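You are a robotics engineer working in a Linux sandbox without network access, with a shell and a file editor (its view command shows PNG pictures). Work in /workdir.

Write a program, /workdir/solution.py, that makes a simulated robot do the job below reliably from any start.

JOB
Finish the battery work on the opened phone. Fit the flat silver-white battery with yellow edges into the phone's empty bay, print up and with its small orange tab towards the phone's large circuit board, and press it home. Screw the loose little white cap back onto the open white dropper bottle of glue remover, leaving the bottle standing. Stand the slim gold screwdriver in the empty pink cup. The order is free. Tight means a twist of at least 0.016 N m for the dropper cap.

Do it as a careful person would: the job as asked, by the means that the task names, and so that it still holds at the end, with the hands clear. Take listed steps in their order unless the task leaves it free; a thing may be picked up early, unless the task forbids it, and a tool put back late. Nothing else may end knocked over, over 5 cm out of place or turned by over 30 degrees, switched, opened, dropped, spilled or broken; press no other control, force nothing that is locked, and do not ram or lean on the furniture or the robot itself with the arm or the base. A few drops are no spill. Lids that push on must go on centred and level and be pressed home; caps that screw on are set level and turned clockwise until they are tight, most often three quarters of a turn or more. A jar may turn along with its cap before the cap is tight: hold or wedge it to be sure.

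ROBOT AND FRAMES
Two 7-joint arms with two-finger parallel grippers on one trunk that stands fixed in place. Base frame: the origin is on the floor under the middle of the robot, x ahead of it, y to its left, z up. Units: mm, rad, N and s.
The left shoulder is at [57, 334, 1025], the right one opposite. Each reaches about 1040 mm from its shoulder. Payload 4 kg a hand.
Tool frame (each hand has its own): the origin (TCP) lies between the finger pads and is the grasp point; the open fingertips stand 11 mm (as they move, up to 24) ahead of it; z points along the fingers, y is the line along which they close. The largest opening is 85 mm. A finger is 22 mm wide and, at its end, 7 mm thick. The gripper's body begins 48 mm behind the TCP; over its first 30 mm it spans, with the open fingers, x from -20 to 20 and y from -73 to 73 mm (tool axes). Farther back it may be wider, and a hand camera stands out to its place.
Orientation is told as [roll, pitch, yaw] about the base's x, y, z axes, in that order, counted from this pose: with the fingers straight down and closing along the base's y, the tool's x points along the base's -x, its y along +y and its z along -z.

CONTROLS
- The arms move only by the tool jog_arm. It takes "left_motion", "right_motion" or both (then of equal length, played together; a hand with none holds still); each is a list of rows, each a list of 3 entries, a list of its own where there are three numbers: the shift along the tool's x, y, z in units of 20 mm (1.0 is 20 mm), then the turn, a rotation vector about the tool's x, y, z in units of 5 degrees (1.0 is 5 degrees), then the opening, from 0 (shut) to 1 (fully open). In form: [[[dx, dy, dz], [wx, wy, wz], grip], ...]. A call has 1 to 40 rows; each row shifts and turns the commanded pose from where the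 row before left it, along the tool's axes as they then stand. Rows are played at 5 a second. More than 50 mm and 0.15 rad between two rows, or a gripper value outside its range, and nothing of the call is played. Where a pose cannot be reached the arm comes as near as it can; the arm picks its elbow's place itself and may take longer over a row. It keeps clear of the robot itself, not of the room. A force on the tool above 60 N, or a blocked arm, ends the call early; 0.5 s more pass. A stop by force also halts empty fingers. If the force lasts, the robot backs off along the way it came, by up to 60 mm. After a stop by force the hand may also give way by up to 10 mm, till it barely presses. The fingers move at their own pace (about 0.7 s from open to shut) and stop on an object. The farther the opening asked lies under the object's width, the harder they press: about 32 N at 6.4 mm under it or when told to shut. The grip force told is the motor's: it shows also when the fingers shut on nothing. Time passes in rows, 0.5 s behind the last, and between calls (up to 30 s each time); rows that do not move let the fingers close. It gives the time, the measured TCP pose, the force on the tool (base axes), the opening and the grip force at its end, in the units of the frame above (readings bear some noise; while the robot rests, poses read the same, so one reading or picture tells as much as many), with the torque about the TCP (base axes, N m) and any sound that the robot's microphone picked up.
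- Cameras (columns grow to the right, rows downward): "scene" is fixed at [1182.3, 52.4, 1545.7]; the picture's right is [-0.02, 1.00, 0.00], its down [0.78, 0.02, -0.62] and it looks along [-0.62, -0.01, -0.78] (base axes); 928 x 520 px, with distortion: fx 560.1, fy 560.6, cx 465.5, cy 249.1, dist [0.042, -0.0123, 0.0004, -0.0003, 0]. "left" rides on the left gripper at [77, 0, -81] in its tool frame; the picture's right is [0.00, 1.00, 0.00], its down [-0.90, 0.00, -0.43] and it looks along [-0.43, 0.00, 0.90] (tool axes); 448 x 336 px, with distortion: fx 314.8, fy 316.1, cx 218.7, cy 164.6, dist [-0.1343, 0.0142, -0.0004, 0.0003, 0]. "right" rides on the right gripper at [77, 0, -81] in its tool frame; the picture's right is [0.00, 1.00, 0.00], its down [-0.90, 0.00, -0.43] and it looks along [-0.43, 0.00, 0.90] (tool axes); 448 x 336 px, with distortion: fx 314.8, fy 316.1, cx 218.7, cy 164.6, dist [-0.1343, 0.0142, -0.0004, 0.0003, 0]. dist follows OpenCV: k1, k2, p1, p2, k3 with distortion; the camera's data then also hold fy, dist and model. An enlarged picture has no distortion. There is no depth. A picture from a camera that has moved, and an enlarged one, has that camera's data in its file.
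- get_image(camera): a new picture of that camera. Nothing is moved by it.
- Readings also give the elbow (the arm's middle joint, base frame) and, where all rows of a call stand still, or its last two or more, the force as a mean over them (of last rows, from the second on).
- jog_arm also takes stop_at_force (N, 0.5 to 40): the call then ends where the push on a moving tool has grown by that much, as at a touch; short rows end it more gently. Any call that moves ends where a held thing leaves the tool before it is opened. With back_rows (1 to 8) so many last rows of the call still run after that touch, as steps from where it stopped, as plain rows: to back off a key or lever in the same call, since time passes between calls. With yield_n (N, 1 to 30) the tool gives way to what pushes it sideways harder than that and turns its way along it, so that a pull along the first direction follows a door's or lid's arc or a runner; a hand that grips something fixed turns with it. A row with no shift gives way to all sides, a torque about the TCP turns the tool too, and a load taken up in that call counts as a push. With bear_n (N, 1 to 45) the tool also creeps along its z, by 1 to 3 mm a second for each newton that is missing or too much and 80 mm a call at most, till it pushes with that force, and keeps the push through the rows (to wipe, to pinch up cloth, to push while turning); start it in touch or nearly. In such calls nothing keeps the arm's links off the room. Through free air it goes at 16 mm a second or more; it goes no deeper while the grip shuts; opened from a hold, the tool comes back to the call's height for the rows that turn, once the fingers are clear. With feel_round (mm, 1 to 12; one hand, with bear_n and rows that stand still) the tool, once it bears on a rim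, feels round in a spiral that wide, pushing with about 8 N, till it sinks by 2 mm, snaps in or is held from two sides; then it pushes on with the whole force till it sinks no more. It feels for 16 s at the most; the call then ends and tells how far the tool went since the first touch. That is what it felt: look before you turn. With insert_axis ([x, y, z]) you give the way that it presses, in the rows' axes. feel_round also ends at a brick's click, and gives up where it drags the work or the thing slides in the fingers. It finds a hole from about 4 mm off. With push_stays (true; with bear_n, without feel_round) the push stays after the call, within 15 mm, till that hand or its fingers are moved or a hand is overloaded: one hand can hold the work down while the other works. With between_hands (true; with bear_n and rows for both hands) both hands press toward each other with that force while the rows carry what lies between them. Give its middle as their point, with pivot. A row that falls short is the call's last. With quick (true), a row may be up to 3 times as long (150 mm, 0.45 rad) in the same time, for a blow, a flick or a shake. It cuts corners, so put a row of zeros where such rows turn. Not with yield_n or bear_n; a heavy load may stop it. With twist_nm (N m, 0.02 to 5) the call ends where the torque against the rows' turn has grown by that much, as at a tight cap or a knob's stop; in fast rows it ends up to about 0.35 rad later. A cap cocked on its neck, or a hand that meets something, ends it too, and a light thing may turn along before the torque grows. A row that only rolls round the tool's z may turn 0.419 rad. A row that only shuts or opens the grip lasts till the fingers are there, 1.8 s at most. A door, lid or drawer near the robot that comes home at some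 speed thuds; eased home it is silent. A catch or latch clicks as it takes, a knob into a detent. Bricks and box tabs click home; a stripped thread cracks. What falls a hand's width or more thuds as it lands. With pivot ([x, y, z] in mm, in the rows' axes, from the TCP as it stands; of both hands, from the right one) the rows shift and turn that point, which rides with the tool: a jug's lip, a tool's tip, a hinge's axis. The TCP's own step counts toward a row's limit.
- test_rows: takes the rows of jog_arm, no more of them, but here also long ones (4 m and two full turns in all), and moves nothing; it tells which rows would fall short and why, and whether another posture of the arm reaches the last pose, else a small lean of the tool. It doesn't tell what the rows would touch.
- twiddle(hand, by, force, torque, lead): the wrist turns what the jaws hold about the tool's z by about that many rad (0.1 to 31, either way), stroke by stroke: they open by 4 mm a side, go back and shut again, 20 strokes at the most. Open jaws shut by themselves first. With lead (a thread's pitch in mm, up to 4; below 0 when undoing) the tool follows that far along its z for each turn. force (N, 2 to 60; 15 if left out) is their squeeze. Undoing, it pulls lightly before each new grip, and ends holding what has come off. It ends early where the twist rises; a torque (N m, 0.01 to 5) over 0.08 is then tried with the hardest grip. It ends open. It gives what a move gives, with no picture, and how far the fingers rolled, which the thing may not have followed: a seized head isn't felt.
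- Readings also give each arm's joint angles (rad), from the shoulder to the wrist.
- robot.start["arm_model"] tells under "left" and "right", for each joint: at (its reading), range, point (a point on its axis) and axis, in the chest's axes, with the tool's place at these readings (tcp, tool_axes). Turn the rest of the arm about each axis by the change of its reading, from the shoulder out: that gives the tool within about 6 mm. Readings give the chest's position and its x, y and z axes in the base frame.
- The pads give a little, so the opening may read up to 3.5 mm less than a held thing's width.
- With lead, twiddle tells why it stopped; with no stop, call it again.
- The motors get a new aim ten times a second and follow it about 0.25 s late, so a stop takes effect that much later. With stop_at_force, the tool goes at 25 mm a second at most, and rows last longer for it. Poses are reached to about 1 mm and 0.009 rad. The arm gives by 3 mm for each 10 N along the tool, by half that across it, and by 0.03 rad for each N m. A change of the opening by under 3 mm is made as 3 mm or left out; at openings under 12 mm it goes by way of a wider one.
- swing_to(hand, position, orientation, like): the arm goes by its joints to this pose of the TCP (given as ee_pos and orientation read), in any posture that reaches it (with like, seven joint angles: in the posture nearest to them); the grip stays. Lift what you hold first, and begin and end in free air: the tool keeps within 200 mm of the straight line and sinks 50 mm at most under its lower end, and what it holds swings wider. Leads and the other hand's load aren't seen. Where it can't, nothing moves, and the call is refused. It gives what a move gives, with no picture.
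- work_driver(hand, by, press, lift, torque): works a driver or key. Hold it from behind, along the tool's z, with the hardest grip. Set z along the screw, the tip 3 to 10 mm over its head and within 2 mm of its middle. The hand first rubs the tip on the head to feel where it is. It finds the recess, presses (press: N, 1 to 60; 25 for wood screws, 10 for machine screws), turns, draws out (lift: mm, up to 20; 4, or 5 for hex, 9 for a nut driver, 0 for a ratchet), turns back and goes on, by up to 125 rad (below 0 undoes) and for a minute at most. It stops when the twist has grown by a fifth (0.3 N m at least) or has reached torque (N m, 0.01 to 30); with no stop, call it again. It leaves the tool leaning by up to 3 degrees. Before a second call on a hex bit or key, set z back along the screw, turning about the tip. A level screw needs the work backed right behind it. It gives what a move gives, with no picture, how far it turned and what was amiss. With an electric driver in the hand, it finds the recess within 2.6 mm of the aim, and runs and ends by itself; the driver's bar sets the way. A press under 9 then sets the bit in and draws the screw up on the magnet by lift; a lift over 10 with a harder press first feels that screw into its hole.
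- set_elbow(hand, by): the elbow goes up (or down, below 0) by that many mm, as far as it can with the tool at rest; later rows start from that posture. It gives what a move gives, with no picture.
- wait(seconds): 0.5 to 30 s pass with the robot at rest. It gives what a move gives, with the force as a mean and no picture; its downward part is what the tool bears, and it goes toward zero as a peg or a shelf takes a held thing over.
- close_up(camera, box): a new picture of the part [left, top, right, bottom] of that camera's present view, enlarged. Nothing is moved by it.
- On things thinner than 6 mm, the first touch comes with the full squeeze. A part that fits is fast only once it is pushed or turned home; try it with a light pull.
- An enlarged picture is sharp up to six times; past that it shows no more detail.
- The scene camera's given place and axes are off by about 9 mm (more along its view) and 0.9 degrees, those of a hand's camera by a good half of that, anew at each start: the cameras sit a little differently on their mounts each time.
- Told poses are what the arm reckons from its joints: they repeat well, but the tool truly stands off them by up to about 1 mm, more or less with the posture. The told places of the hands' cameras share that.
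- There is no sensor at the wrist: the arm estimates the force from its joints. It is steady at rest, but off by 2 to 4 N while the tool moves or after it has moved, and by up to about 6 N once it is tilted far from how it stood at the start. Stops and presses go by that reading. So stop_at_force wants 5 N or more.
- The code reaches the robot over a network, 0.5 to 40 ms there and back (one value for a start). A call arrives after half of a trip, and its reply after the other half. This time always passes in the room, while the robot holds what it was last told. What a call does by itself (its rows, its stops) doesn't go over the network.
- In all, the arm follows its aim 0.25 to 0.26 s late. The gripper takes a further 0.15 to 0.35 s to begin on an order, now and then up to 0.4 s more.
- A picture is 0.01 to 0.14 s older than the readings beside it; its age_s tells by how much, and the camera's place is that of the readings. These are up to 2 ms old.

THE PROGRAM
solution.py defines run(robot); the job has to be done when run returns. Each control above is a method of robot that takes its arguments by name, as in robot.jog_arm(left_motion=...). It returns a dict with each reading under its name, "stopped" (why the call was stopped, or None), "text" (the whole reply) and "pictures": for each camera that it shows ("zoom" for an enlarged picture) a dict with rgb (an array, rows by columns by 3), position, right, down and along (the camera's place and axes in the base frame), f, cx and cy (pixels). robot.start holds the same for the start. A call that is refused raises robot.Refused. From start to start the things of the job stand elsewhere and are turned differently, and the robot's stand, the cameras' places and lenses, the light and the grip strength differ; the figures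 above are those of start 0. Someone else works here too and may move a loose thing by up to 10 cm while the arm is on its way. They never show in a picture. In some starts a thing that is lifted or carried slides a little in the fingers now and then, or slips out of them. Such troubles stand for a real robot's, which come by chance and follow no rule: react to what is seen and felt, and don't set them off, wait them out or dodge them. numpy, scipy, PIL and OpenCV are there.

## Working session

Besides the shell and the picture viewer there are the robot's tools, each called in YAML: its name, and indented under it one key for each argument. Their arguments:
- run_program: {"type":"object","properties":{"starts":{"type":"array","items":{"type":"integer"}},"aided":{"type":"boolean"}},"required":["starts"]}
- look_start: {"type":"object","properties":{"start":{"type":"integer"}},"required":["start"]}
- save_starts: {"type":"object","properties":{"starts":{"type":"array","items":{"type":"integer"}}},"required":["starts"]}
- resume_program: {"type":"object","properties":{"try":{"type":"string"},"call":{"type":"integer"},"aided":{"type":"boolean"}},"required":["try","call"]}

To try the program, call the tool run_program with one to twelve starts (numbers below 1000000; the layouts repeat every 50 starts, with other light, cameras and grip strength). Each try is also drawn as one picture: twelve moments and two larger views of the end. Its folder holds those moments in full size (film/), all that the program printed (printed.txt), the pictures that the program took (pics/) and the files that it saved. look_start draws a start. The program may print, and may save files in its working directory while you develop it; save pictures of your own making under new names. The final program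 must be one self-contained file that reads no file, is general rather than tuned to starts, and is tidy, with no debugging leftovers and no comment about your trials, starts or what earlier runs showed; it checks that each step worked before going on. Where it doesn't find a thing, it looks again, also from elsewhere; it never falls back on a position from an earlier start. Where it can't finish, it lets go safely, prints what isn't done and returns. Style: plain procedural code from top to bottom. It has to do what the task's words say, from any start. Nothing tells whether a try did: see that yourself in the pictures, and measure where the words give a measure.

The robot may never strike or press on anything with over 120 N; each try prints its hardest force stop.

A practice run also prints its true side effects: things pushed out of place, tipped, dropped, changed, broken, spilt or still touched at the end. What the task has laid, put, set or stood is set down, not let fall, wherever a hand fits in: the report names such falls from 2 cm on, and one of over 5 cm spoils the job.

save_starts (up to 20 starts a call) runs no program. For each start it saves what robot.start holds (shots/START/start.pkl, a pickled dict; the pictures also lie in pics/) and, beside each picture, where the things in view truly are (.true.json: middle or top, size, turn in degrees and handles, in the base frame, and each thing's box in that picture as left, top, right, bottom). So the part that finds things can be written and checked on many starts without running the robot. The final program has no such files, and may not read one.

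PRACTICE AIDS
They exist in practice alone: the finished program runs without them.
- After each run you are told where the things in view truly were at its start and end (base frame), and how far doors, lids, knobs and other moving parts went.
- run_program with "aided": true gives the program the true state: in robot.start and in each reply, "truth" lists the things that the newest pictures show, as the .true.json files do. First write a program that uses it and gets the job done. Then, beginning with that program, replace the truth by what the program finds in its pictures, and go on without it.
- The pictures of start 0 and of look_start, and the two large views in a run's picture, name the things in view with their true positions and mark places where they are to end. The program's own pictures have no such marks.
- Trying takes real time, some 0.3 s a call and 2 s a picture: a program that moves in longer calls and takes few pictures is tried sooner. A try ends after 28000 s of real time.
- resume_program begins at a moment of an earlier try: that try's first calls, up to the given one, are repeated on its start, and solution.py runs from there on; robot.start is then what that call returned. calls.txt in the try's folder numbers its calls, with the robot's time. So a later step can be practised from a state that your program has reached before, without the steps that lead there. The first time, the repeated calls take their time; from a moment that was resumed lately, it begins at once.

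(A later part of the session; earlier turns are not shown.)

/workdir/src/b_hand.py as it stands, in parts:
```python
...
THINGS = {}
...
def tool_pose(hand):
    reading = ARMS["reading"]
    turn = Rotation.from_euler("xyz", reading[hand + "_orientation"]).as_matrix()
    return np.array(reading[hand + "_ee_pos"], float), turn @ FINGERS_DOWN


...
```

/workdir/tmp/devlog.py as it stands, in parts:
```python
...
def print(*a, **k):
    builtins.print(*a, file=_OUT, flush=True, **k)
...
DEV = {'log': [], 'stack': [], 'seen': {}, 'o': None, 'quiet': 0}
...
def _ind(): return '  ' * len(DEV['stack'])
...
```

```bash
cd /workdir && cat src/i_cap.py src/j_driver.py src/k_run.py; cat tmp/devlog.py; cat tmp/b.sh tmp/mk.sh
```

```text
# ---------------------------------------------------------------- the cap

CAP_WIDTH, CAP_OPENING = 13.2, 26.0
CAP_SET_ON, CAP_SCREWED_DOWN = 40.3, 38.3
STROKE = 50.0
# Grips on the fallen cap, the best first: the hand's lean towards the spout, and across it.
FALLEN_CAP_GRIPS = sorted(itertools.product(range(-40, 36, 5), range(-18, 19, 3)), key=lambda grip: abs(grip[0]) / 3 + abs(grip[1]))
HELD_CAP = dict(KINDS["cap"], hidden=0.6, sure=0.4, slack=(1.5, 1.5, 0.1, 3, 3, 0.1))


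def cap_grip(p, heading, tilt, height=2.0, opening=CAP_WIDTH):
    """The tool's pose with the finger heels beside an upright cap, `height` over its foot."""
    R = lean(heading, tilt)
    return p + yawed(heading) @ [-0.5, 0, height] - R @ finger_heel(opening), R


def stroke_ends(tilt):
    """The tool's poses at the start and the end of one stroke on the bottle."""
    p = THINGS["bottle"][0] + CAP_SET_ON * UP
    return [cap_grip(p, outward("left", p) + side * STROKE / 2, tilt, 1.5) for side in (1, -1)]


def screwing_tilts():
    return [tilt for tilt in (40, 35, 45, 50, 55, 60) if all(reachable("left", *pose) for pose in stroke_ends(tilt))]


def pick_cap(robot):
    """Takes the standing cap by its skirt; gives its foot in the tool frame and the hand's tilt, or None."""
    p = THINGS["cap"][0]
    choices = [[cap_grip(p, outward("left", p) + aside, tilt)] for tilt in screwing_tilts() for aside in (0, 15, -15, 30, -30, 45, -45)]
    way = roomiest("left", choices, CAP_OPENING, obstacles("cap"), 10)
    if way is None:
        return None
    heading, tilt = heading_of(way[0][1][:, 2]), slope_of(-way[0][1])
    ARMS["opening"]["left"] = 50.0
    travel(robot, "left", *cap_grip(p + yawed(heading) @ [-45, 0, 45], heading, tilt))
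    if not still_there(robot, "cap"):
        return None
    p = THINGS["cap"][0]
    ARMS["opening"]["left"] = CAP_OPENING
    if not (move(robot, "left", *cap_grip(p, heading, tilt, 45)) and settle(robot, "left", *cap_grip(p, heading, tilt, 4, CAP_OPENING))):
        return None
    foot = p - feel(robot, "left", -UP, 4) * UP
    if abs(foot[2] - p[2]) > 3.5 or not settle(robot, "left", *cap_grip(foot, heading, tilt)):
        return None
    set_fingers(robot, "left", 0)
    return (in_hand("left", foot, np.eye(3))[0] * [1, 0, 1], tilt) if abs(width("left") - CAP_WIDTH) < 2.5 else None


def set_cap_on(robot, foot, tilt):
    """Carries the held cap to the bottle, lines it up by sight and lowers it onto the neck; False if that fails.

    The thread takes the cap a little higher than the bare neck stops it, so the touch tells whether it is centred.
    """
    R = stroke_ends(tilt)[0][1]
    behind = THINGS["bottle"][0] + yawed(heading_of(R[:, 2])) @ [-38, 0, 47]
    if not (shift(robot, "left", 10 * UP, 6, 1) and travel(robot, "left", behind - R @ foot, R, 15) and holding("left")):
        return False
    cap = sight(robot, HELD_CAP, tool_point("left", foot), UPRIGHT, 3)
    foot = in_hand("left", *cap)[0] if cap else foot
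    if not still_there(robot, "bottle"):
        return False
    for x, y in ((0, 0), (2.5, 0), (-2.5, 0), (0, 2.5), (0, -2.5), (0, 0)):
        if not (settle(robot, "left", THINGS["bottle"][0] + [x, y, 47] - R @ foot, R) and holding("left")):
            return False
        lower = feel(robot, "left", -UP, 47 - CAP_SET_ON)
        if not 1.1 < lower < 6:
            break
    return lower < 6 and holding("left")


def screw_stroke(robot, push, steer):
    """Turns the held cap clockwise by one stroke while pushing on it, so that the table holds the bottle; then lets go.

    On the way it moves the cap sideways by steer.
    """
    p, R = tool_pose("left")
    press, turned = push * press_way("left", 0.3), yawed(-STROKE) @ R
    axis = finger_heel(CAP_WIDTH) + 0.5 * R.T @ unit(flat(R[:, 2]))
    q = p + (R - turned) @ axis + steer
    corners = [(p, R), (p + press, R), (p + press, R), (q + press, turned)]
    follow(robot, "left", poses_through(corners, step=4, turn=4, about=axis), 1)
    sunk = p[2] - tool_pose("left")[0][2]
    shift(robot, "left", -press - sunk * UP, 4, 0)
    set_fingers(robot, "left", CAP_OPENING)
    return tool_point("left", axis)


def screw_cap(robot, pushes):
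    """Grips the cap anew for each stroke and keeps the bottle from wandering; False if the cap isn't there to be gripped."""
    home = THINGS["bottle"][0]
    for push in pushes:
        tilts = screwing_tilts()
        ARMS["opening"]["left"] = CAP_OPENING
        if not tilts or not move(robot, "left", *stroke_ends(tilts[0])[0], 8, finger_heel(CAP_WIDTH)):
            return False
        cap = sight(robot, dict(KINDS["cap"], hidden=0.6, sure=0.45), THINGS["bottle"][0] + 39 * UP, UPRIGHT, 4)
        if cap:
            THINGS["bottle"] = at_height(cap[0], home[2]), np.eye(3)
        settle(robot, "left", *stroke_ends(tilts[0])[0])
        set_fingers(robot, "left", 0)
        if abs(width("left") - CAP_WIDTH) > 2.5:
            return False
        THINGS["bottle"] = at_height(screw_stroke(robot, push, np.clip(home - THINGS["bottle"][0], -1.5, 1.5)), home[2]), np.eye(3)
    return True


def cap_height(robot):
    """How high the cap's foot stands over the bottle's, seen from the side; None if it isn't on the standing bottle."""
    for aside in (0, -25, 25):
        face(robot, THINGS["bottle"][0] + 35 * UP, 220, aside, 78)
        view = look(robot, THINGS["bottle"][0] + 32 * UP, 80)
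        p, R, bottle_score = best_fit(view, dict(KINDS["bottle"], edges=shoulder_edges), THINGS["bottle"][0], 8, UPRIGHT)
        q, _, cap_score = fit([view], KINDS["cap"], p + 39 * UP, R, (0.05, 0.05, 3, 0.1, 0.1, 0.1), 2.5)
        if bottle_score > 0.45 and cap_score > 0.45:
            THINGS["bottle"] = p, np.eye(3)
            return q[2] - p[2]
    return None


def tighten_cap(robot):
    """Screws the cap down until it is seen at the end of its thread, and then pulls it tight; None if it isn't on."""
    screw_stroke(robot, 4, np.zeros(3))
    down = False
    for pushes in [[4, 6, 8, 12, 12, 16, 16]] + [[18, 18, 18]] * 6:
        turned = screw_cap(robot, pushes)
        back_off(robot, "left")
        height = cap_height(robot)
        if height is None and locate(robot, "closed bottle"):
            THINGS["bottle"] = THINGS.pop("closed bottle")
            height = cap_height(robot)
        if height is None:
            return None
        was_down, down = down, abs(height - CAP_SCREWED_DOWN) < 0.5
        if was_down and turned and down:
            return True
    return False


def carry_cap(robot):
    """Moves the standing cap onto the bottle and keeps hold of it there; if that fails, it goes back."""
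    grip = pick_cap(robot)
    if grip:
        picked_at = tool_pose("left")
        THINGS.pop("cap")
        if set_cap_on(robot, *grip):
            return True
        set_down(robot, "left", *picked_at)
        THINGS["cap"] = resting("cap", tool_point("left", grip[0])), np.eye(3)
    return False


def ways_to_right_cap(spots):
    """The tool's poses across the fallen cap's skirt, and tipped over so that the cap is about upright at one of the spots.

    The fingers reach as little past the cap's foot as a hold on the skirt allows.
    """
    p, R = THINGS["fallen cap"]
    axis = unit(flat(R[:, 2]))
    for (along, across), spot, aside in itertools.product(FALLEN_CAP_GRIPS, spots + [p], (0, 25, -25)):
        swing, backward = rot(math.radians(across) * axis), math.radians(max(-along, 0.1))
        heel_over_axis = 22 * math.sin(backward) + abs(across) / 4 - CAP_WIDTH / 2
        heel = p + heel_over_axis * swing @ UP + min(-1.5, 2.5 - (heel_over_axis + 1.8) / math.tan(backward)) * axis
        yield [(place - turn @ finger_heel(CAP_WIDTH), turn) for place, turn in (
            (heel, swing @ lean(heading_of(axis), along)),
            (resting("cap", spot) + 4 * UP, lean(outward("left", spot) + aside, min(90 + along, 73))))]


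def right_cap(robot, way):
    """Stands the fallen cap on its foot again; it tips the last of the way by itself when the fingers open."""
    (p, R), before, unrolled = way[0], THINGS["fallen cap"][0], tool_pose("left")[1]
    ARMS["opening"]["left"] = 50.0
    if not (travel(robot, "left", p + 55 * UP, R) and still_there(robot, "fallen cap")):
        return
    ARMS["opening"]["left"] = 22.0
    if settle(robot, "left", p + flat(THINGS.pop("fallen cap")[0] - before) + 8 * UP, R) and feel(robot, "left", -UP, 8) > -4:
        set_fingers(robot, "left", 0)
        shift(robot, "left", 20 * UP, 6, 1)
        travel(robot, "left", tool_pose("left")[0], unrolled)
        set_down(robot, "left", *way[1])
        THINGS["cap"] = resting("cap", tool_point("left", finger_heel(CAP_WIDTH))), np.eye(3)


def close_bottle(robot):
    """Sets the cap on the bottle and screws it tight, starting over whenever a step goes wrong."""
    spots = []
    for _ in range(10):
        if not locate(robot, "bottle"):
            return False
        if locate(robot, "cap"):
            spots.append(THINGS["cap"][0])
            tight = tighten_cap(robot) if carry_cap(robot) else None
            if tight is not None:
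                return tight
        else:
            way = locate(robot, "fallen cap") and roomiest("left", ways_to_right_cap(spots), 22, obstacles(), 4)
            if not way:
                return False
            right_cap(robot, way)
        back_off(robot, "left")
    return False


# ---------------------------------------------------------------- the screwdriver
# The right hand carries it while the left hand's camera watches from the side.

DRIVER_OPENING = 17.0
CUP_FLOOR = 4.5
# Grips, the best first: how far behind the middle, and the hand's lean across and along the screwdriver.
DRIVER_GRIPS = sorted(itertools.product((50, 40, 30, 20, 10, 0), range(-21, 22, 3), (4, 0, 8, -4, 12, -8, -12, 18, 24)),
                      key=lambda grip: abs(grip[1]) - grip[0] / 3 + abs(grip[2] - 4) / 6)


def driver_grips():
    """For each grip the tool's poses with the finger ends astride the lying screwdriver, and drawn back from there."""
    p, R = THINGS["driver"]
    axis = unit(flat(R[:, 2]))
    rolls = [roll for roll in (0, 180) if -100 < wrapped(heading_of(axis) + roll - outward("right", p)) < 165]
    for (behind, across, along), roll in itertools.product(DRIVER_GRIPS, rolls):
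        turn = rot(math.radians(across) * axis) @ lean(heading_of(axis), along)
        yield [(p - behind * R[:, 2] - turn @ [-along / 3, 0, finger_end(10) - 4 + back], turn @ yawed(roll)) for back in (0, 70)]


def pick_driver(robot, p, R):
    """Takes the screwdriver at a grip's pose, with the finger ends on the bench; gives its pose in the hand, or None."""
    if not settle(robot, "right", p - 11 * R[:, 2], R, 12) or feel(robot, "right", R[:, 2], 11) < -6:
        return None
    shift(robot, "right", -2 * UP, rest=0)
    set_fingers(robot, "right", 0)
    place, turn = in_hand("right", *THINGS["driver"])
    return (place * [1, 0, 1], turn) if 5 < width("right") < 14 else None


def ways_into_cup(held):
    """The tool's poses with the held screwdriver upright over the cup and leaning in it, the deepest first."""
    cup, axis = THINGS["cup"][0], held[1][:, 2]
    tip, upright = held[0] + DRIVER_TIP * axis, 90 - math.degrees(math.asin(axis[2]))
    for short, slope, aside in itertools.product((3, 10, 17, 24, 31), (25, 15, 8), (0, 15, -15, 30)):
        over, R = (lean(outward("right", cup) + aside, upright - by, 180 * (axis[0] > 0)) for by in (8, slope))
        yield [(cup + (CUP[-1][1] + 16) * UP - over @ tip, over), (cup + (CUP_FLOOR + short) * UP + 27 * flat(R @ axis) - R @ tip, R)]


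def stand_driver(robot, held):
    """Lifts the held screwdriver, turns its tip down and lets it into the cup; False if that fails."""
    way = roomiest("right", ways_into_cup(held), 30, obstacles(), 4)
    if not (way and shift(robot, "right", (CUP[-1][1] + 12) * UP, 20, 0) and
            travel(robot, "right", *way[0], 20, held[0] + DRIVER_TIP * held[1][:, 2]) and holding("right")):
        return False
    p, R = carried("right", held)
    seen = sight(robot, dict(KINDS["driver"], sure=0.45, slack=(6, 1.5, 6, 8, 8, 0.1)), p, [R], 6)
    way = still_there(robot, "cup") and roomiest("right", ways_into_cup(in_hand("right", *seen) if seen else held), 30, obstacles(), 4)
    if not (way and follow(robot, "right", poses_through([tool_pose("right"), *way], step=12))):
        return False
    set_fingers(robot, "right", 30)
    shift(robot, "right", -50 * way[1][1][:, 2])
    return True


def driver_in_cup(robot):
    """Whether the screwdriver is seen standing in the cup, which stands upright."""
    leans = [yawed(heading) @ rot([0, math.radians(180 + slope), 0]) for heading in range(0, 360, 10) for slope in (20, 30)]
    for aside in (0, -25):
        face(robot, THINGS["cup"][0] + 55 * UP, 250, aside, 45)
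        view = look(robot, THINGS["cup"][0] + 55 * UP, 130)
        p, _, cup_score = best_fit(view, KINDS["cup"], THINGS["cup"][0], 15, UPRIGHT)
        _, _, score = best_fit(view, dict(KINDS["driver"], slack=(3, 3, 2, 5, 5, 0.1)), p + 52 * UP, 16, leans)
        if cup_score > KINDS["cup"]["sure"] and score > 0.45:
            return True
    return False


def put_driver_away(robot):
    """Stands the screwdriver in the cup, starting over whenever a step goes wrong.

    The hand may hide the things from the last look on its way; if they are then found anew, it goes on without.
    """
    hidden = False
    for _ in range(8):
        way = locate(robot, "cup") and locate(robot, "driver") and roomiest("right", driver_grips(), DRIVER_OPENING, obstacles(), 3)
        if not way:
            return False
        (p, R), before = way[0], THINGS["driver"][0]
        face(robot, (THINGS["cup"][0] + before) / 2 + 40 * UP, 400, -28, 60)
        ARMS["opening"]["right"] = DRIVER_OPENING
        arrived = travel(robot, "right", *way[1])
        hidden = not (hidden or still_there(robot, "driver") and still_there(robot, "cup"))
        held = arrived and not hidden and pick_driver(robot, p + flat(THINGS["driver"][0] - before), R)
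        picked_at = tool_pose("right")
        if held and not stand_driver(robot, held):
            set_down(robot, "right", *picked_at)
        back_off(robot, "right")
        go_home(robot, "right")
        if held and driver_in_cup(robot):
            return True
    return False


# ---------------------------------------------------------------- the job

def let_go(robot, hand):
    """Lowers whatever the hand still holds until it touches, and takes the hand away."""
    if holding(hand):
        feel(robot, hand, -UP, tool_pose(hand)[0][2] - BENCH_HEIGHT)
    back_off(robot, hand)
    go_home(robot, hand)


def run(robot):
    keep(robot.start)
    if not (survey(robot) or survey(robot)):
        print("Nothing is done: the work mat was not found.")
        return
    for names in (("phone", "cup"), ("bottle", "cap")):
        for name in names:
            locate(robot, name)
        go_home(robot, "left")
    for step, undone in ((fit_battery, "The battery is not home in the phone."), (close_bottle, "The cap is not tight on the bottle."),
                         (put_driver_away, "The screwdriver does not stand in the cup.")):
        try:
            if not step(robot):
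                print(undone)
        except robot.Refused as refusal:
            print(undone, "The robot refused a move:", refusal)
            for hand in READY:
                let_go(robot, hand)
        go_home(robot, "left")


# ---- development hooks (never part of the final file)
import builtins, pickle, traceback, time
_OUT = open('out.txt', 'w')
def print(*a, **k):
    builtins.print(*a, file=_OUT, flush=True, **k)
np.set_printoptions(precision=2, suppress=True, linewidth=200)
DEV = {'log': [], 'stack': [], 'seen': {}, 'o': None, 'quiet': 0}
NAMES = {'phone battery': 'battery', 'opened phone': 'phone', 'dropper cap': 'cap', 'glue remover bottle': 'bottle', 'precision screwdriver': 'driver', 'pen cup': 'cup'}
def _clock(): return (ARMS['reading'] or {}).get('clock')
def _ind(): return '  ' * len(DEV['stack'])
def _truth(r):
    for t in r.get('truth') or []:
        if t['name'] == 'opened phone' and DEV['o'] is None: DEV['o'] = np.array(t['centre']) - [851, -37, 772]
    for t in r.get('truth') or []:
        if t['name'] in NAMES and not (t['name'] == 'dropper cap' and t['centre'][0] - DEV['o'][0] > 985):
            n = NAMES[t['name']]; old = DEV.setdefault('told', {}).get(n)
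            if old is None or norm(np.subtract(old['centre'], t['centre'])) > 2.5 or abs(old['tilt'] - t['tilt']) > 3:
                print(_ind() + 'TRUTH', n, t['centre'], t['yaw'], t['tilt'], 't', _clock()); DEV['told'][n] = t
            DEV['seen'][n] = t
def C(n): return np.array(DEV['seen'][n]['centre'], float)
class Spy:
    def __init__(s, robot):
        s.r = robot; s.start = robot.start; s.Refused = robot.Refused; s.n = 0; _truth(robot.start)
    def __getattr__(s, name):
        def call(**k):
            s.n += 1; DEV['calls'] = s.n
            r = getattr(s.r, name)(**k); _truth(r)
            if r.get('heard'): print(_ind() + 'HEARD', r['heard'], r.get('clock'))
            if r.get('stopped') and 'as much as was asked' not in r['stopped']: print(_ind() + 'STOPPED:', r['stopped'][:100], r.get('clock'))
            return r
        return call
def _fmt(v):
    if hasattr(v, 'Refused'): return ''
    if isinstance(v, dict): return ''
    if isinstance(v, np.ndarray):
        if v.shape == (3, 3): return 'E' + str(Rotation.from_matrix(v).as_euler('xyz', degrees=True).round(1))
        return str(v.round(2)) if v.size < 8 else '..'
    if isinstance(v, (tuple, list)): return '(' + ' '.join(_fmt(a) for a in v[:6]) + ')'
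    if isinstance(v, (float, np.floating)): return '%.2f' % v
    return str(v)
def _trace(name, args=True, enter=False, only_false=False):
    f = globals()[name]
    def g(*a, **k):
        label = name + ' ' + (' '.join(x for x in map(_fmt, a[:args] if args is not True else a) if x) if args else '')
        if enter: print(_ind() + '>', label, 't', _clock(), 'call', DEV.get('calls'))
        DEV['stack'].append(name + ''.join(':' + x for x in a[1:2] if isinstance(x, str)))
        try: r = f(*a, **k)
        finally: DEV['stack'].pop()
        if not (only_false and r): print(_ind() + label, '->', _fmt(r), 't', _clock())
        return r
    globals()[name] = g
_look = look
def look(robot, at=None, size=None):
    v = _look(robot, at, size)
    DEV['log'].append(dict(tag='/'.join(DEV['stack']), at=at, size=size, view=dict(v, rgb=v['rgb'].astype(np.uint8), free=v['free'].astype(np.uint8)), seen=dict(DEV['seen']), pose=tool_pose('left'), right=tool_pose('right'), width=width('left'), o=DEV['o'], things=dict(THINGS), clock=_clock(), fits=[], call=DEV['calls']))
    return v
def _kind(kind): return kind['edges'].__name__[:-6]
_fit = fit
def fit(views, kind, p, R, slack, reach):
    r = _fit(views, kind, p, R, slack, reach); n = _kind(kind)
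    if DEV['log']: DEV['log'][-1]['fits'].append((n, len(views), p, R, slack, reach, r))
    if not DEV['quiet']: print(_ind() + 'fit', n, len(views), _fmt(r), '#%d' % (len(DEV['log']) - 1))
    return r
_best = best_fit
def best_fit(view, kind, p, spread, turns):
    slack = {k: v for k, v in kind.items() if k not in ('edges', 'channel', 'turns')}
    DEV['quiet'] = 1; r = _best(view, kind, p, spread, turns); DEV['quiet'] = 0
    if DEV['log']: DEV['log'][-1].setdefault('best', []).append((_kind(kind), p, spread, turns if len(turns) < 3 else None, slack, r))
    print(_ind() + ('tile' if spread > 40 else 'best'), _kind(kind), _fmt(r), '#%d' % (len(DEV['log']) - 1))
    return r
_feel = feel
def feel(robot, hand, way, gap):
    p = tool_pose(hand)[0]; r = _feel(robot, hand, way, gap)
    print(_ind() + 'feel %.1f' % r, bool(ARMS['reading']['stopped']), 'went', (tool_pose(hand)[0] - p).round(1), 'heel', tool_point(hand, finger_heel(width(hand))).round(1), 'F', ARMS['reading'][hand + '_ft_force'])
    return r
_move = move
def move(robot, hand, p, R, *a, **k):
    r = _move(robot, hand, p, R, *a, **k)
    if not r: print(_ind() + 'MOVE FAILED', hand, _fmt((p, R)), 'at', _fmt(tool_pose(hand)), np.array(ARMS['reading'][hand + '_joint angles']))
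    return r
_set_fingers = set_fingers
def set_fingers(robot, hand, opening):
    r = _set_fingers(robot, hand, opening)
    if holding(hand) and 'screw_cap' not in DEV['stack']: print(_ind() + 'width', width(hand), 'tool', _fmt(tool_pose(hand)), 'low %.1f' % (hand_points(width(hand)) @ tool_pose(hand)[1].T + tool_pose(hand)[0])[:, 2].min(), 'N', ARMS['reading'][hand + '_finger_force'], ARMS['reading'][hand + '_ft_force'])
    return r
for _n in ('face', 'travel', 'settle'): _trace(_n, 2, only_false=True)
_trace('roomiest', 1, only_false=True)
for _n in ('locate',): _trace(_n, 2, enter=True)
for _n in ('confirm', 'still_there', 'fit_mount'): _trace(_n, 2)
for _n in list(globals()):
    if callable(globals()[_n]) and _n.startswith(('pick_', 'lay_', 'press_b', 'screw_', 'stand_', 'set_cap', 'fit_battery', 'close_bottle', 'slide_', 'tighten', 'carry_b', 'right_cap', 'survey', 'put_', 'set_down', 'carry_c')): _trace(_n, 0, enter=True)
    elif callable(globals()[_n]) and _n.endswith(('_is_home', '_is_down', '_in_cup', 'seat_offset', 'cap_height', 'see_phone')): _trace(_n, 0)
_run = run
def run(robot):
    t0 = time.time()
    try: _run(Spy(robot))
    except Exception:
        print(traceback.format_exc()); builtins.print(traceback.format_exc()[-600:])
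    finally:
        print('END', _clock(), 'calls', DEV.get('calls'), 'pics', len(DEV['log']), 'real', round(time.time() - t0))
        for n, t in DEV['seen'].items(): print('  ', n, t['centre'], t['yaw'], t['tilt'])
        pickle.dump(DEV['log'], open('log.pkl', 'wb'))
_shift = shift
def shift(robot, hand, by, *a, **k):
    if DEV['stack'] and DEV['stack'][-1] == 'screw_stroke':
        r = ARMS['reading']; print(_ind() + 'STROKE back', np.round(by, 1), 'F', r['left_ft_force'], 'T', r['left_ft_torque'], 'bottle', DEV['seen']['bottle']['centre'], DEV['seen']['bottle']['yaw'], 'cap', DEV['seen']['cap']['centre'][2], DEV['seen']['cap']['yaw'])
    return _shift(robot, hand, by, *a, **k)
#!/bin/bash
# very brief view of runs
for r in "$@"; do echo "=== $r"; cat /workdir/runs/$r/out.txt | grep -v -E "^ *(tile|> |confirm .* True|fit (fingers|mat)|fit_mount|locate .* True|still_there .* True|see_phone.* True|screw_stroke|STROKE|best|survey)" | grep -v "t None" | sed -E 's/ +/ /g; s/\[ /[/g; s/-0\. /0 /g; s/\.0([], ])/\1/g; s/TRUTH/T/' | cut -c1-${W:-125}; done
#!/bin/bash
cd /workdir; cat src/[a-k]_*.py $1 tmp/devlog.py > solution.py; python -m pyflakes solution.py 2>/dev/null | grep -v redefinition; python -c "import ast;ast.parse(open('solution.py').read())"
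```

```bash
cd /workdir && tmp/b.sh 035_start35 | cut -c1-130 | head -70; for s in 16 2 13; do tmp/b.sh 035_start$s | grep -E "===|False|FAILED|STOPPED|cap_height|END|HEARD|fit_battery|close_bottle|put_driver"; done
```

```text
=== 035_start35
 T cup [852, -207, 793] 10 0 t 10.3
 fit finger 7 ([2.19 4.35 4.02] E[-0.3 -0.7 0.2] 0.87) #6
 confirm phone -> False t 38.0
 confirm phone -> False t 47.4
 confirm phone -> False t 61.9
 confirm bottle -> False t 94.8
 confirm bottle -> False t 111.8
 confirm bottle -> False t 117.8
 confirm bottle -> False t 126.1
 seat_offset -> (122.33 8.73) t 153.7
 feel -0.7 True went [-0.1 -0.2 -6.3] heel [811.6 34.4 762.9] F [-1.8, -1.1, 0]
 width 62.7 tool ([809.6 35.1 785. ] E[180. -36.1 -0.1]) low 763.7 N 23.5 [-2.2, -1.5, -2.6]
 pick_battery -> ([-10.37 0. 15.37] E[180. -36. 0.]) t 168.7
 T battery [818, 34, 786] -90 0 t 168.7
 T battery [843, -86, 785] -99 4 t 170.2
 fit board 1 ([838.92 -85.05 769.11] E[0.1 -3.9 -9.1] 0.78) #58
 T battery [844, -85, 781] -99 4 t 174.5
 T battery [844, -85, 776] -99 4 t 179.0
 feel 1.3 True went [0.1 0. -4.8] heel [837.7 -84.1 774.4] F [0.3, 0.9, 0]
 lay_battery -> True t 181.9
 carry_battery -> None t 181.9
 T phone [849, -89, 772] -99 4 t 181.9
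 T battery [842, -88, 774] -100 4 t 181.9
 seat_offset -> (1.20 0.32) t 196.7
 seat_offset -> (1.15 0.49) t 196.7
 feel -0.8 True went [0.3 -0.5 -6.2] heel [836.1 -87.3 775.9] F [-2.2, -0.8, -1.9]
 HEARD snap 208.3
 press_battery -> None t 208.3
 seat_offset -> (0.71 0.15) t 219.1
 seat_offset -> (0.75 0.21) t 219.1
fit_battery -> True t 219.1
 T bottle [778, 178, 779] 120 0 t 232.7
 T bottle [774, 187, 779] 118 0 t 237.6
 feel -0.5 True went [-0.3 0.2 -3.5] heel [790.6 149.9 759.7] F [0.3, 0.3, -1.7]
 width 12.8 tool ([782.8 147.8 787.7] E[-179.8 -39.7 16.1]) low 761.8 N 23.8 [-0.9, -0.9, -2]
 pick_cap -> ([-11.56 0. 26.75] 40.00) t 251.9
 T cap [791, 151, 780] -90 0 t 251.9
 T cap [725, 195, 847] -92 0 t 253.0
 T cap [726, 194, 817] -92 1 t 256.6
 still_there bottle -> False t 258.1
 set_cap_on -> False t 258.1
 T cap [790, 151, 817] -91 0 t 258.1
 T cap [791, 150, 776] -91 0 t 260.6
 T cap [791, 150, 771] -91 0 t 262.7
 feel -0.2 True went [-0.1 -0.6 -5.8] heel [790.4 149.5 761.8] F [-0.4, 0.4, -0.7]
 set_down -> None t 265.9
 carry_cap -> False t 265.9
 confirm bottle -> False t 276.4
 feel -1 True went [0. -0.1 -3. ] heel [791.2 149.8 759.9] F [-0.9, 0.1, -1.8]
 width 13.6 tool ([779.1 143. 785. ] E[179.9 -55.2 31.1]) low 762 N 24 [-0.6, -0.9, 0]
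 pick_cap -> ([-12.02 0. 26.09] 55.00) t 302.5
 T cap [791, 150, 781] -91 0 t 302.5
 T cap [737, 178, 847] -108 0 t 303.6
 T cap [737, 178, 817] -108 0 t 307.0
 T cap [775, 187, 817] -108 0 t 308.5
 T cap [775, 187, 811] -108 0 t 315.1
 feel -1.2 True went [0.4 0. -5.5] heel [775.3 187. 802. ] F [-0.2, -1.4, -1.2]
 set_cap_on -> True t 318.0
 carry_cap -> True t 318.0
 T cap [774, 188, 808] -102 1 t 401.9
 screw_cap -> True t 422.8
 fit cap 1 ([775.85 188.25 797.72] E[0.1 0 0 ] 0.70) #91
 cap_height -> 38.46 t 429.7
 screw_cap -> True t 477.1
 fit cap 1 ([776.32 189.2 797.69] E[-0.1 0. 0 ] 0.69) #95
 cap_height -> 38.43 t 485.1
 tighten_cap -> True t 485.1
close_bottle -> True t 485.1
 feel 1.4 True went [1.1 0.9 -12.3] heel [776.1 -262.3 760.7] F [-0.9, 2.2, 1.8]
=== 035_start16
 HEARD snap 137.8
fit_battery -> True t 147.6
 cap_height -> 38.41 t 310.3
 cap_height -> 38.43 t 364.7
close_bottle -> True t 364.7
put_driver_away -> True t 443.8
END 450.5 calls 277 pics 64 real 681
=== 035_start2
 confirm bottle -> False t 59.2
 STOPPED: stopped in row 13 (left hand): the held thing left the tool; the commanded pose is now the measured 116.1
 MOVE FAILED left ([881.85 -84.66 805.47] E[-179.9 -48.1 -9.4]) at ([881.5 -84.3 804.7] E[-179.9 -48.1 -9. ]) [0.74 1.39 0.74
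 travel left -> False t 116.1
 lay_battery -> False t 116.1
 HEARD snap 141.3
fit_battery -> True t 151.1
 cap_height -> 38.43 t 320.6
 cap_height -> 38.27 t 369.6
close_bottle -> True t 369.6
 STOPPED: stopped in row 4 (right hand): the held thing left the tool; the commanded pose is now the measured 417.5
 stand_driver -> False t 417.5
 driver_in_cup -> False t 430.8
 confirm driver -> False t 438.9
put_driver_away -> True t 501.0
END 509.2 calls 321 pics 79 real 735
=== 035_start13
 HEARD snap 145.8
fit_battery -> True t 155.5
 cap_height -> 38.55 t 327.5
 cap_height -> 38.54 t 385.3
close_bottle -> True t 385.3
put_driver_away -> True t 454.4
END 460.5 calls 297 pics 64 real 689
```

```bash
cd /workdir && grep -n -A32 "^> close_bottle" runs/035_start35/out.txt | cut -c1-170; cat runs/035_start35/printed.txt | head; ls runs/035_start35; grep -E " 23[0-9]\.| 22[5-9]\." runs/035_start35/calls.txt | head -20
```

```text
135:> close_bottle  t 224.5 call 169
136-  > locate bottle t 224.5 call 169
137-      best bottle ([762.96 204.1  759.25] E[ 0.1 -0.  -0. ] 0.61) #67
138-      best bottle ([763.15 203.94 759.25] E[ 0.1 -0.1 -0. ] 0.63) #68
139-    confirm bottle -> True t 229.1
140-  locate bottle -> True t 229.1
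141-  > locate cap t 229.1 call 173
142-      best cap ([790.76 149.84 759.23] E[ 0. -0. -0.] 0.68) #69
143-      best cap ([790.69 149.87 759.24] E[ 0. -0. -0.] 0.70) #70
144-    confirm cap -> True t 232.7
145-  locate cap -> True t 232.7
146-  > carry_cap  t 232.7 call 177
147-    > pick_cap  t 232.7 call 177
148-        TRUTH bottle [778.0, 178.0, 779.0] 120.0 0 t 232.7
149-        best cap ([790.71 149.91 759.23] E[ 0. -0. -0.] 0.74) #71
150-      still_there cap -> True t 236.2
151-        TRUTH bottle [774.0, 187.0, 779.0] 118.0 0 t 237.6
152-      feel -0.5 True went [-0.3  0.2 -3.5] heel [790.6 149.9 759.7] F [0.3, 0.3, -1.7]
153-      width 12.8 tool ([782.8 147.8 787.7] E[-179.8  -39.7   16.1]) low 761.8 N 23.8 [-0.9, -0.9, -2.0]
154-    pick_cap  -> ([-11.56   0.    26.75] 40.00) t 251.9
155-    > set_cap_on  t 251.9 call 191
156-      TRUTH cap [791.0, 151.0, 780.0] -90.0 0 t 251.9
157-        TRUTH cap [725.0, 195.0, 847.0] -92.0 0 t 253.0
158-        TRUTH cap [726.0, 194.0, 817.0] -92.0 1 t 256.6
159-      best cap ([726.78 194.32 806.13] E[ 0.1 -0.9 -0. ] 0.69) #72
160-        best bottle ([761.68 208.3  759.25] E[ 0.1 -0.  -0. ] 0.12) #73
161-      still_there bottle -> False t 258.1
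162-    set_cap_on  -> False t 258.1
163-    > set_down  t 258.1 call 197
164-        TRUTH cap [790.0, 151.0, 817.0] -91.0 0 t 258.1
165-      TRUTH cap [791.0, 150.0, 776.0] -91.0 0 t 260.6
166-      TRUTH cap [791.0, 150.0, 771.0] -91.0 0 t 262.7
167-      feel -0.2 True went [-0.1 -0.6 -5.8] heel [790.4 149.5 761.8] F [-0.4, 0.4, -0.7]
calls.txt
film
film.png
log.pkl
out.txt
pics
printed.txt
solution.py
170 227.3 s jog_arm
171 227.3 s close_up
172 229.1 s jog_arm
173 229.1 s close_up
174 230.9 s jog_arm
175 230.9 s close_up
176 232.7 s jog_arm
177 232.8 s close_up
178 236.2 s jog_arm
179 236.2 s close_up
180 237.6 s jog_arm
181 239.7 s jog_arm
```

```bash
cd /workdir && for s in 16 2 13; do echo == $s; grep STROKE runs/035_start$s/out.txt | sed -E 's/ +/ /g'; done; cat runs/035_start16/printed.txt
```

```text
== 16
 STROKE back [ 1.2 -0.3 3.4] F [0.8, 0.5, 8.8] T [0.24, 0.3, 0.19] bottle [721.0, 185.0, 779.0] 1.0 cap 811.0 -146.0
 STROKE back [ 1.2 -0.3 3.5] F [-1.9, -0.9, 7.5] T [0.21, 0.02, 0.32] bottle [722.0, 185.0, 779.0] 1.0 cap 810.0 164.0
 STROKE back [ 1.8 -0.4 5.5] F [0.2, -1.4, 8.2] T [0.17, 0.16, 0.12] bottle [722.0, 185.0, 779.0] 1.0 cap 810.0 114.0
 STROKE back [ 2.3 -0.5 7.6] F [0.1, 0.0, 10.8] T [0.04, 0.36, 0.31] bottle [722.0, 186.0, 779.0] 1.0 cap 810.0 65.0
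 STROKE back [ 3.5 -0.8 11.1] F [-2.4, 0.6, 16.2] T [-0.01, 0.06, 0.15] bottle [721.0, 186.0, 779.0] 1.0 cap 809.0 15.0
 STROKE back [ 3.5 -0.8 11.6] F [-2.6, 0.7, 16.4] T [0.06, 0.14, 0.33] bottle [722.0, 186.0, 779.0] 0.0 cap 809.0 -36.0
 STROKE back [ 4.7 -1. 12.9] F [-2.9, 0.5, 17.9] T [0.25, 0.03, 0.17] bottle [722.0, 186.0, 779.0] 0.0 cap 809.0 -77.0
 STROKE back [ 4.7 -1. 12.2] F [-3.2, -0.6, 17.2] T [0.08, 0.06, 0.19] bottle [722.0, 185.0, 779.0] -10.0 cap 809.0 -110.0
 STROKE back [ 5.3 -1.2 13.8] F [0.4, -1.2, 16.3] T [0.21, 0.13, 0.27] bottle [721.0, 186.0, 779.0] -43.0 cap 809.0 -143.0
 STROKE back [ 5.3 -1.2 13.8] F [-0.6, -0.1, 18.7] T [0.05, 0.11, 0.27] bottle [722.0, 186.0, 779.0] -78.0 cap 809.0 -178.0
 STROKE back [ 5.3 -1.2 14.1] F [1.0, -1.3, 18.8] T [0.2, 0.26, 0.23] bottle [721.0, 185.0, 779.0] -115.0 cap 809.0 144.0
== 2
 STROKE back [ 1.2 -0.2 3.3] F [-0.9, 0.8, 4.0] T [-0.12, -0.04, 0.21] bottle [944.0, 148.0, 779.0] -50.0 cap 810.0 -113.0
 STROKE back [ 1.2 -0.2 3.4] F [-0.3, 0.7, 2.4] T [-0.15, -0.27, 0.26] bottle [944.0, 149.0, 779.0] -53.0 cap 810.0 -163.0
 STROKE back [ 1.8 -0.4 4.9] F [-1.4, -1.4, 2.3] T [0.08, -0.29, 0.52] bottle [944.0, 149.0, 779.0] -54.0 cap 810.0 147.0
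 STROKE back [ 2.3 -0.5 6.8] F [0.4, 1.7, 6.7] T [-0.02, -0.04, 0.2] bottle [945.0, 149.0, 779.0] -55.0 cap 810.0 98.0
 STROKE back [ 3.5 -0.7 11.2] F [0.8, 0.6, 6.2] T [0.14, 0.05, 0.33] bottle [944.0, 149.0, 779.0] -55.0 cap 810.0 48.0
 STROKE back [ 3.5 -0.7 11. ] F [0.1, 1.0, 7.6] T [-0.12, -0.1, 0.3] bottle [944.0, 150.0, 779.0] -56.0 cap 809.0 -2.0
 STROKE back [ 4.7 -1. 15.3] F [1.2, -1.3, 11.2] T [0.21, -0.1, 0.37] bottle [945.0, 149.0, 779.0] -57.0 cap 809.0 -52.0
 STROKE back [ 4.7 -1. 15.2] F [-1.7, -0.5, 12.2] T [-0.19, -0.03, 0.25] bottle [944.0, 145.0, 779.0] -85.0 cap 809.0 -102.0
 STROKE back [ 5.3 -1.1 16.5] F [-1.8, -1.5, 13.8] T [-0.07, -0.08, 0.4] bottle [944.0, 147.0, 779.0] -124.0 cap 809.0 -140.0
 STROKE back [ 5.3 -1.1 16.3] F [-0.9, -1.9, 12.5] T [-0.02, -0.36, 0.47] bottle [942.0, 148.0, 779.0] -158.0 cap 809.0 -176.0
 STROKE back [ 5.3 -1.1 16.8] F [-0.7, -0.6, 14.6] T [-0.09, -0.22, 0.36] bottle [944.0, 149.0, 779.0] 165.0 cap 809.0 148.0
== 13
 STROKE back [ 1.2 -0.3 3.7] F [-1.3, -0.7, 4.0] T [-0.02, -0.19, -0.14] bottle [761.0, 156.0, 779.0] -105.0 cap 810.0 -117.0
 STROKE back [ 1.2 -0.3 3.7] F [-0.4, 0.8, 4.4] T [0.03, -0.04, -0.28] bottle [763.0, 157.0, 779.0] -106.0 cap 810.0 -167.0
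 STROKE back [ 1.7 -0.4 5.7] F [1.5, -0.3, 6.2] T [0.06, 0.05, -0.32] bottle [763.0, 157.0, 779.0] -106.0 cap 810.0 143.0
 STROKE back [ 2.3 -0.6 7.9] F [1.1, -0.2, 6.4] T [0.02, -0.26, -0.21] bottle [764.0, 157.0, 779.0] -107.0 cap 810.0 93.0
 STROKE back [ 3.5 -0.9 11.4] F [0.1, -0.3, 11.2] T [0.03, -0.28, -0.16] bottle [764.0, 157.0, 779.0] -107.0 cap 809.0 43.0
 STROKE back [ 3.5 -0.9 11.5] F [0.8, -0.7, 12.0] T [0.0, -0.18, -0.27] bottle [763.0, 157.0, 779.0] -107.0 cap 809.0 -7.0
 STROKE back [ 4.7 -1.2 15.3] F [0.7, -0.1, 15.7] T [0.0, -0.21, -0.2] bottle [763.0, 157.0, 779.0] -107.0 cap 809.0 -56.0
 STROKE back [ 4.7 -1.2 15.4] F [1.2, -1.3, 16.6] T [0.07, -0.02, -0.24] bottle [763.0, 157.0, 779.0] -141.0 cap 809.0 -106.0
 STROKE back [ 5.2 -1.3 15.8] F [-0.7, 0.2, 18.0] T [0.01, -0.32, -0.09] bottle [763.0, 157.0, 779.0] 180.0 cap 809.0 -145.0
 STROKE back [ 5.2 -1.3 16. ] F [0.3, 0.0, 18.4] T [-0.07, -0.23, -0.17] bottle [762.0, 156.0, 779.0] 143.0 cap 809.0 178.0
 STROKE back [ 5.2 -1.3 15.8] F [0.1, 1.2, 18.0] T [-0.14, -0.05, -0.28] bottle [762.0, 156.0, 779.0] 107.0 cap 809.0 142.0
```

```bash
cd /workdir && cp -r src tmp/src_ctx7 && cat > tmp/t_twist.py <<'EOF'
_shift0 = shift
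def shift(robot, hand, by, *a, **k):
    if DEV['stack'] and DEV['stack'][-1] == 'screw_stroke':
        r = robot.wait(seconds=8)
        F, T = np.array(r['left_ft_force']), np.array(r['left_ft_torque'])
        lever = (THINGS['bottle'][0] - tool_pose('left')[0]) / 1000
        print(_ind() + 'TWIST F', F, 'Tz %.3f' % T[2], 'about axis %.3f' % (T[2] - np.cross(lever, F)[2]))
    return _shift0(robot, hand, by, *a, **k)
EOF
tmp/mk.sh tmp/t_twist.py
```

```text
(no output)
```

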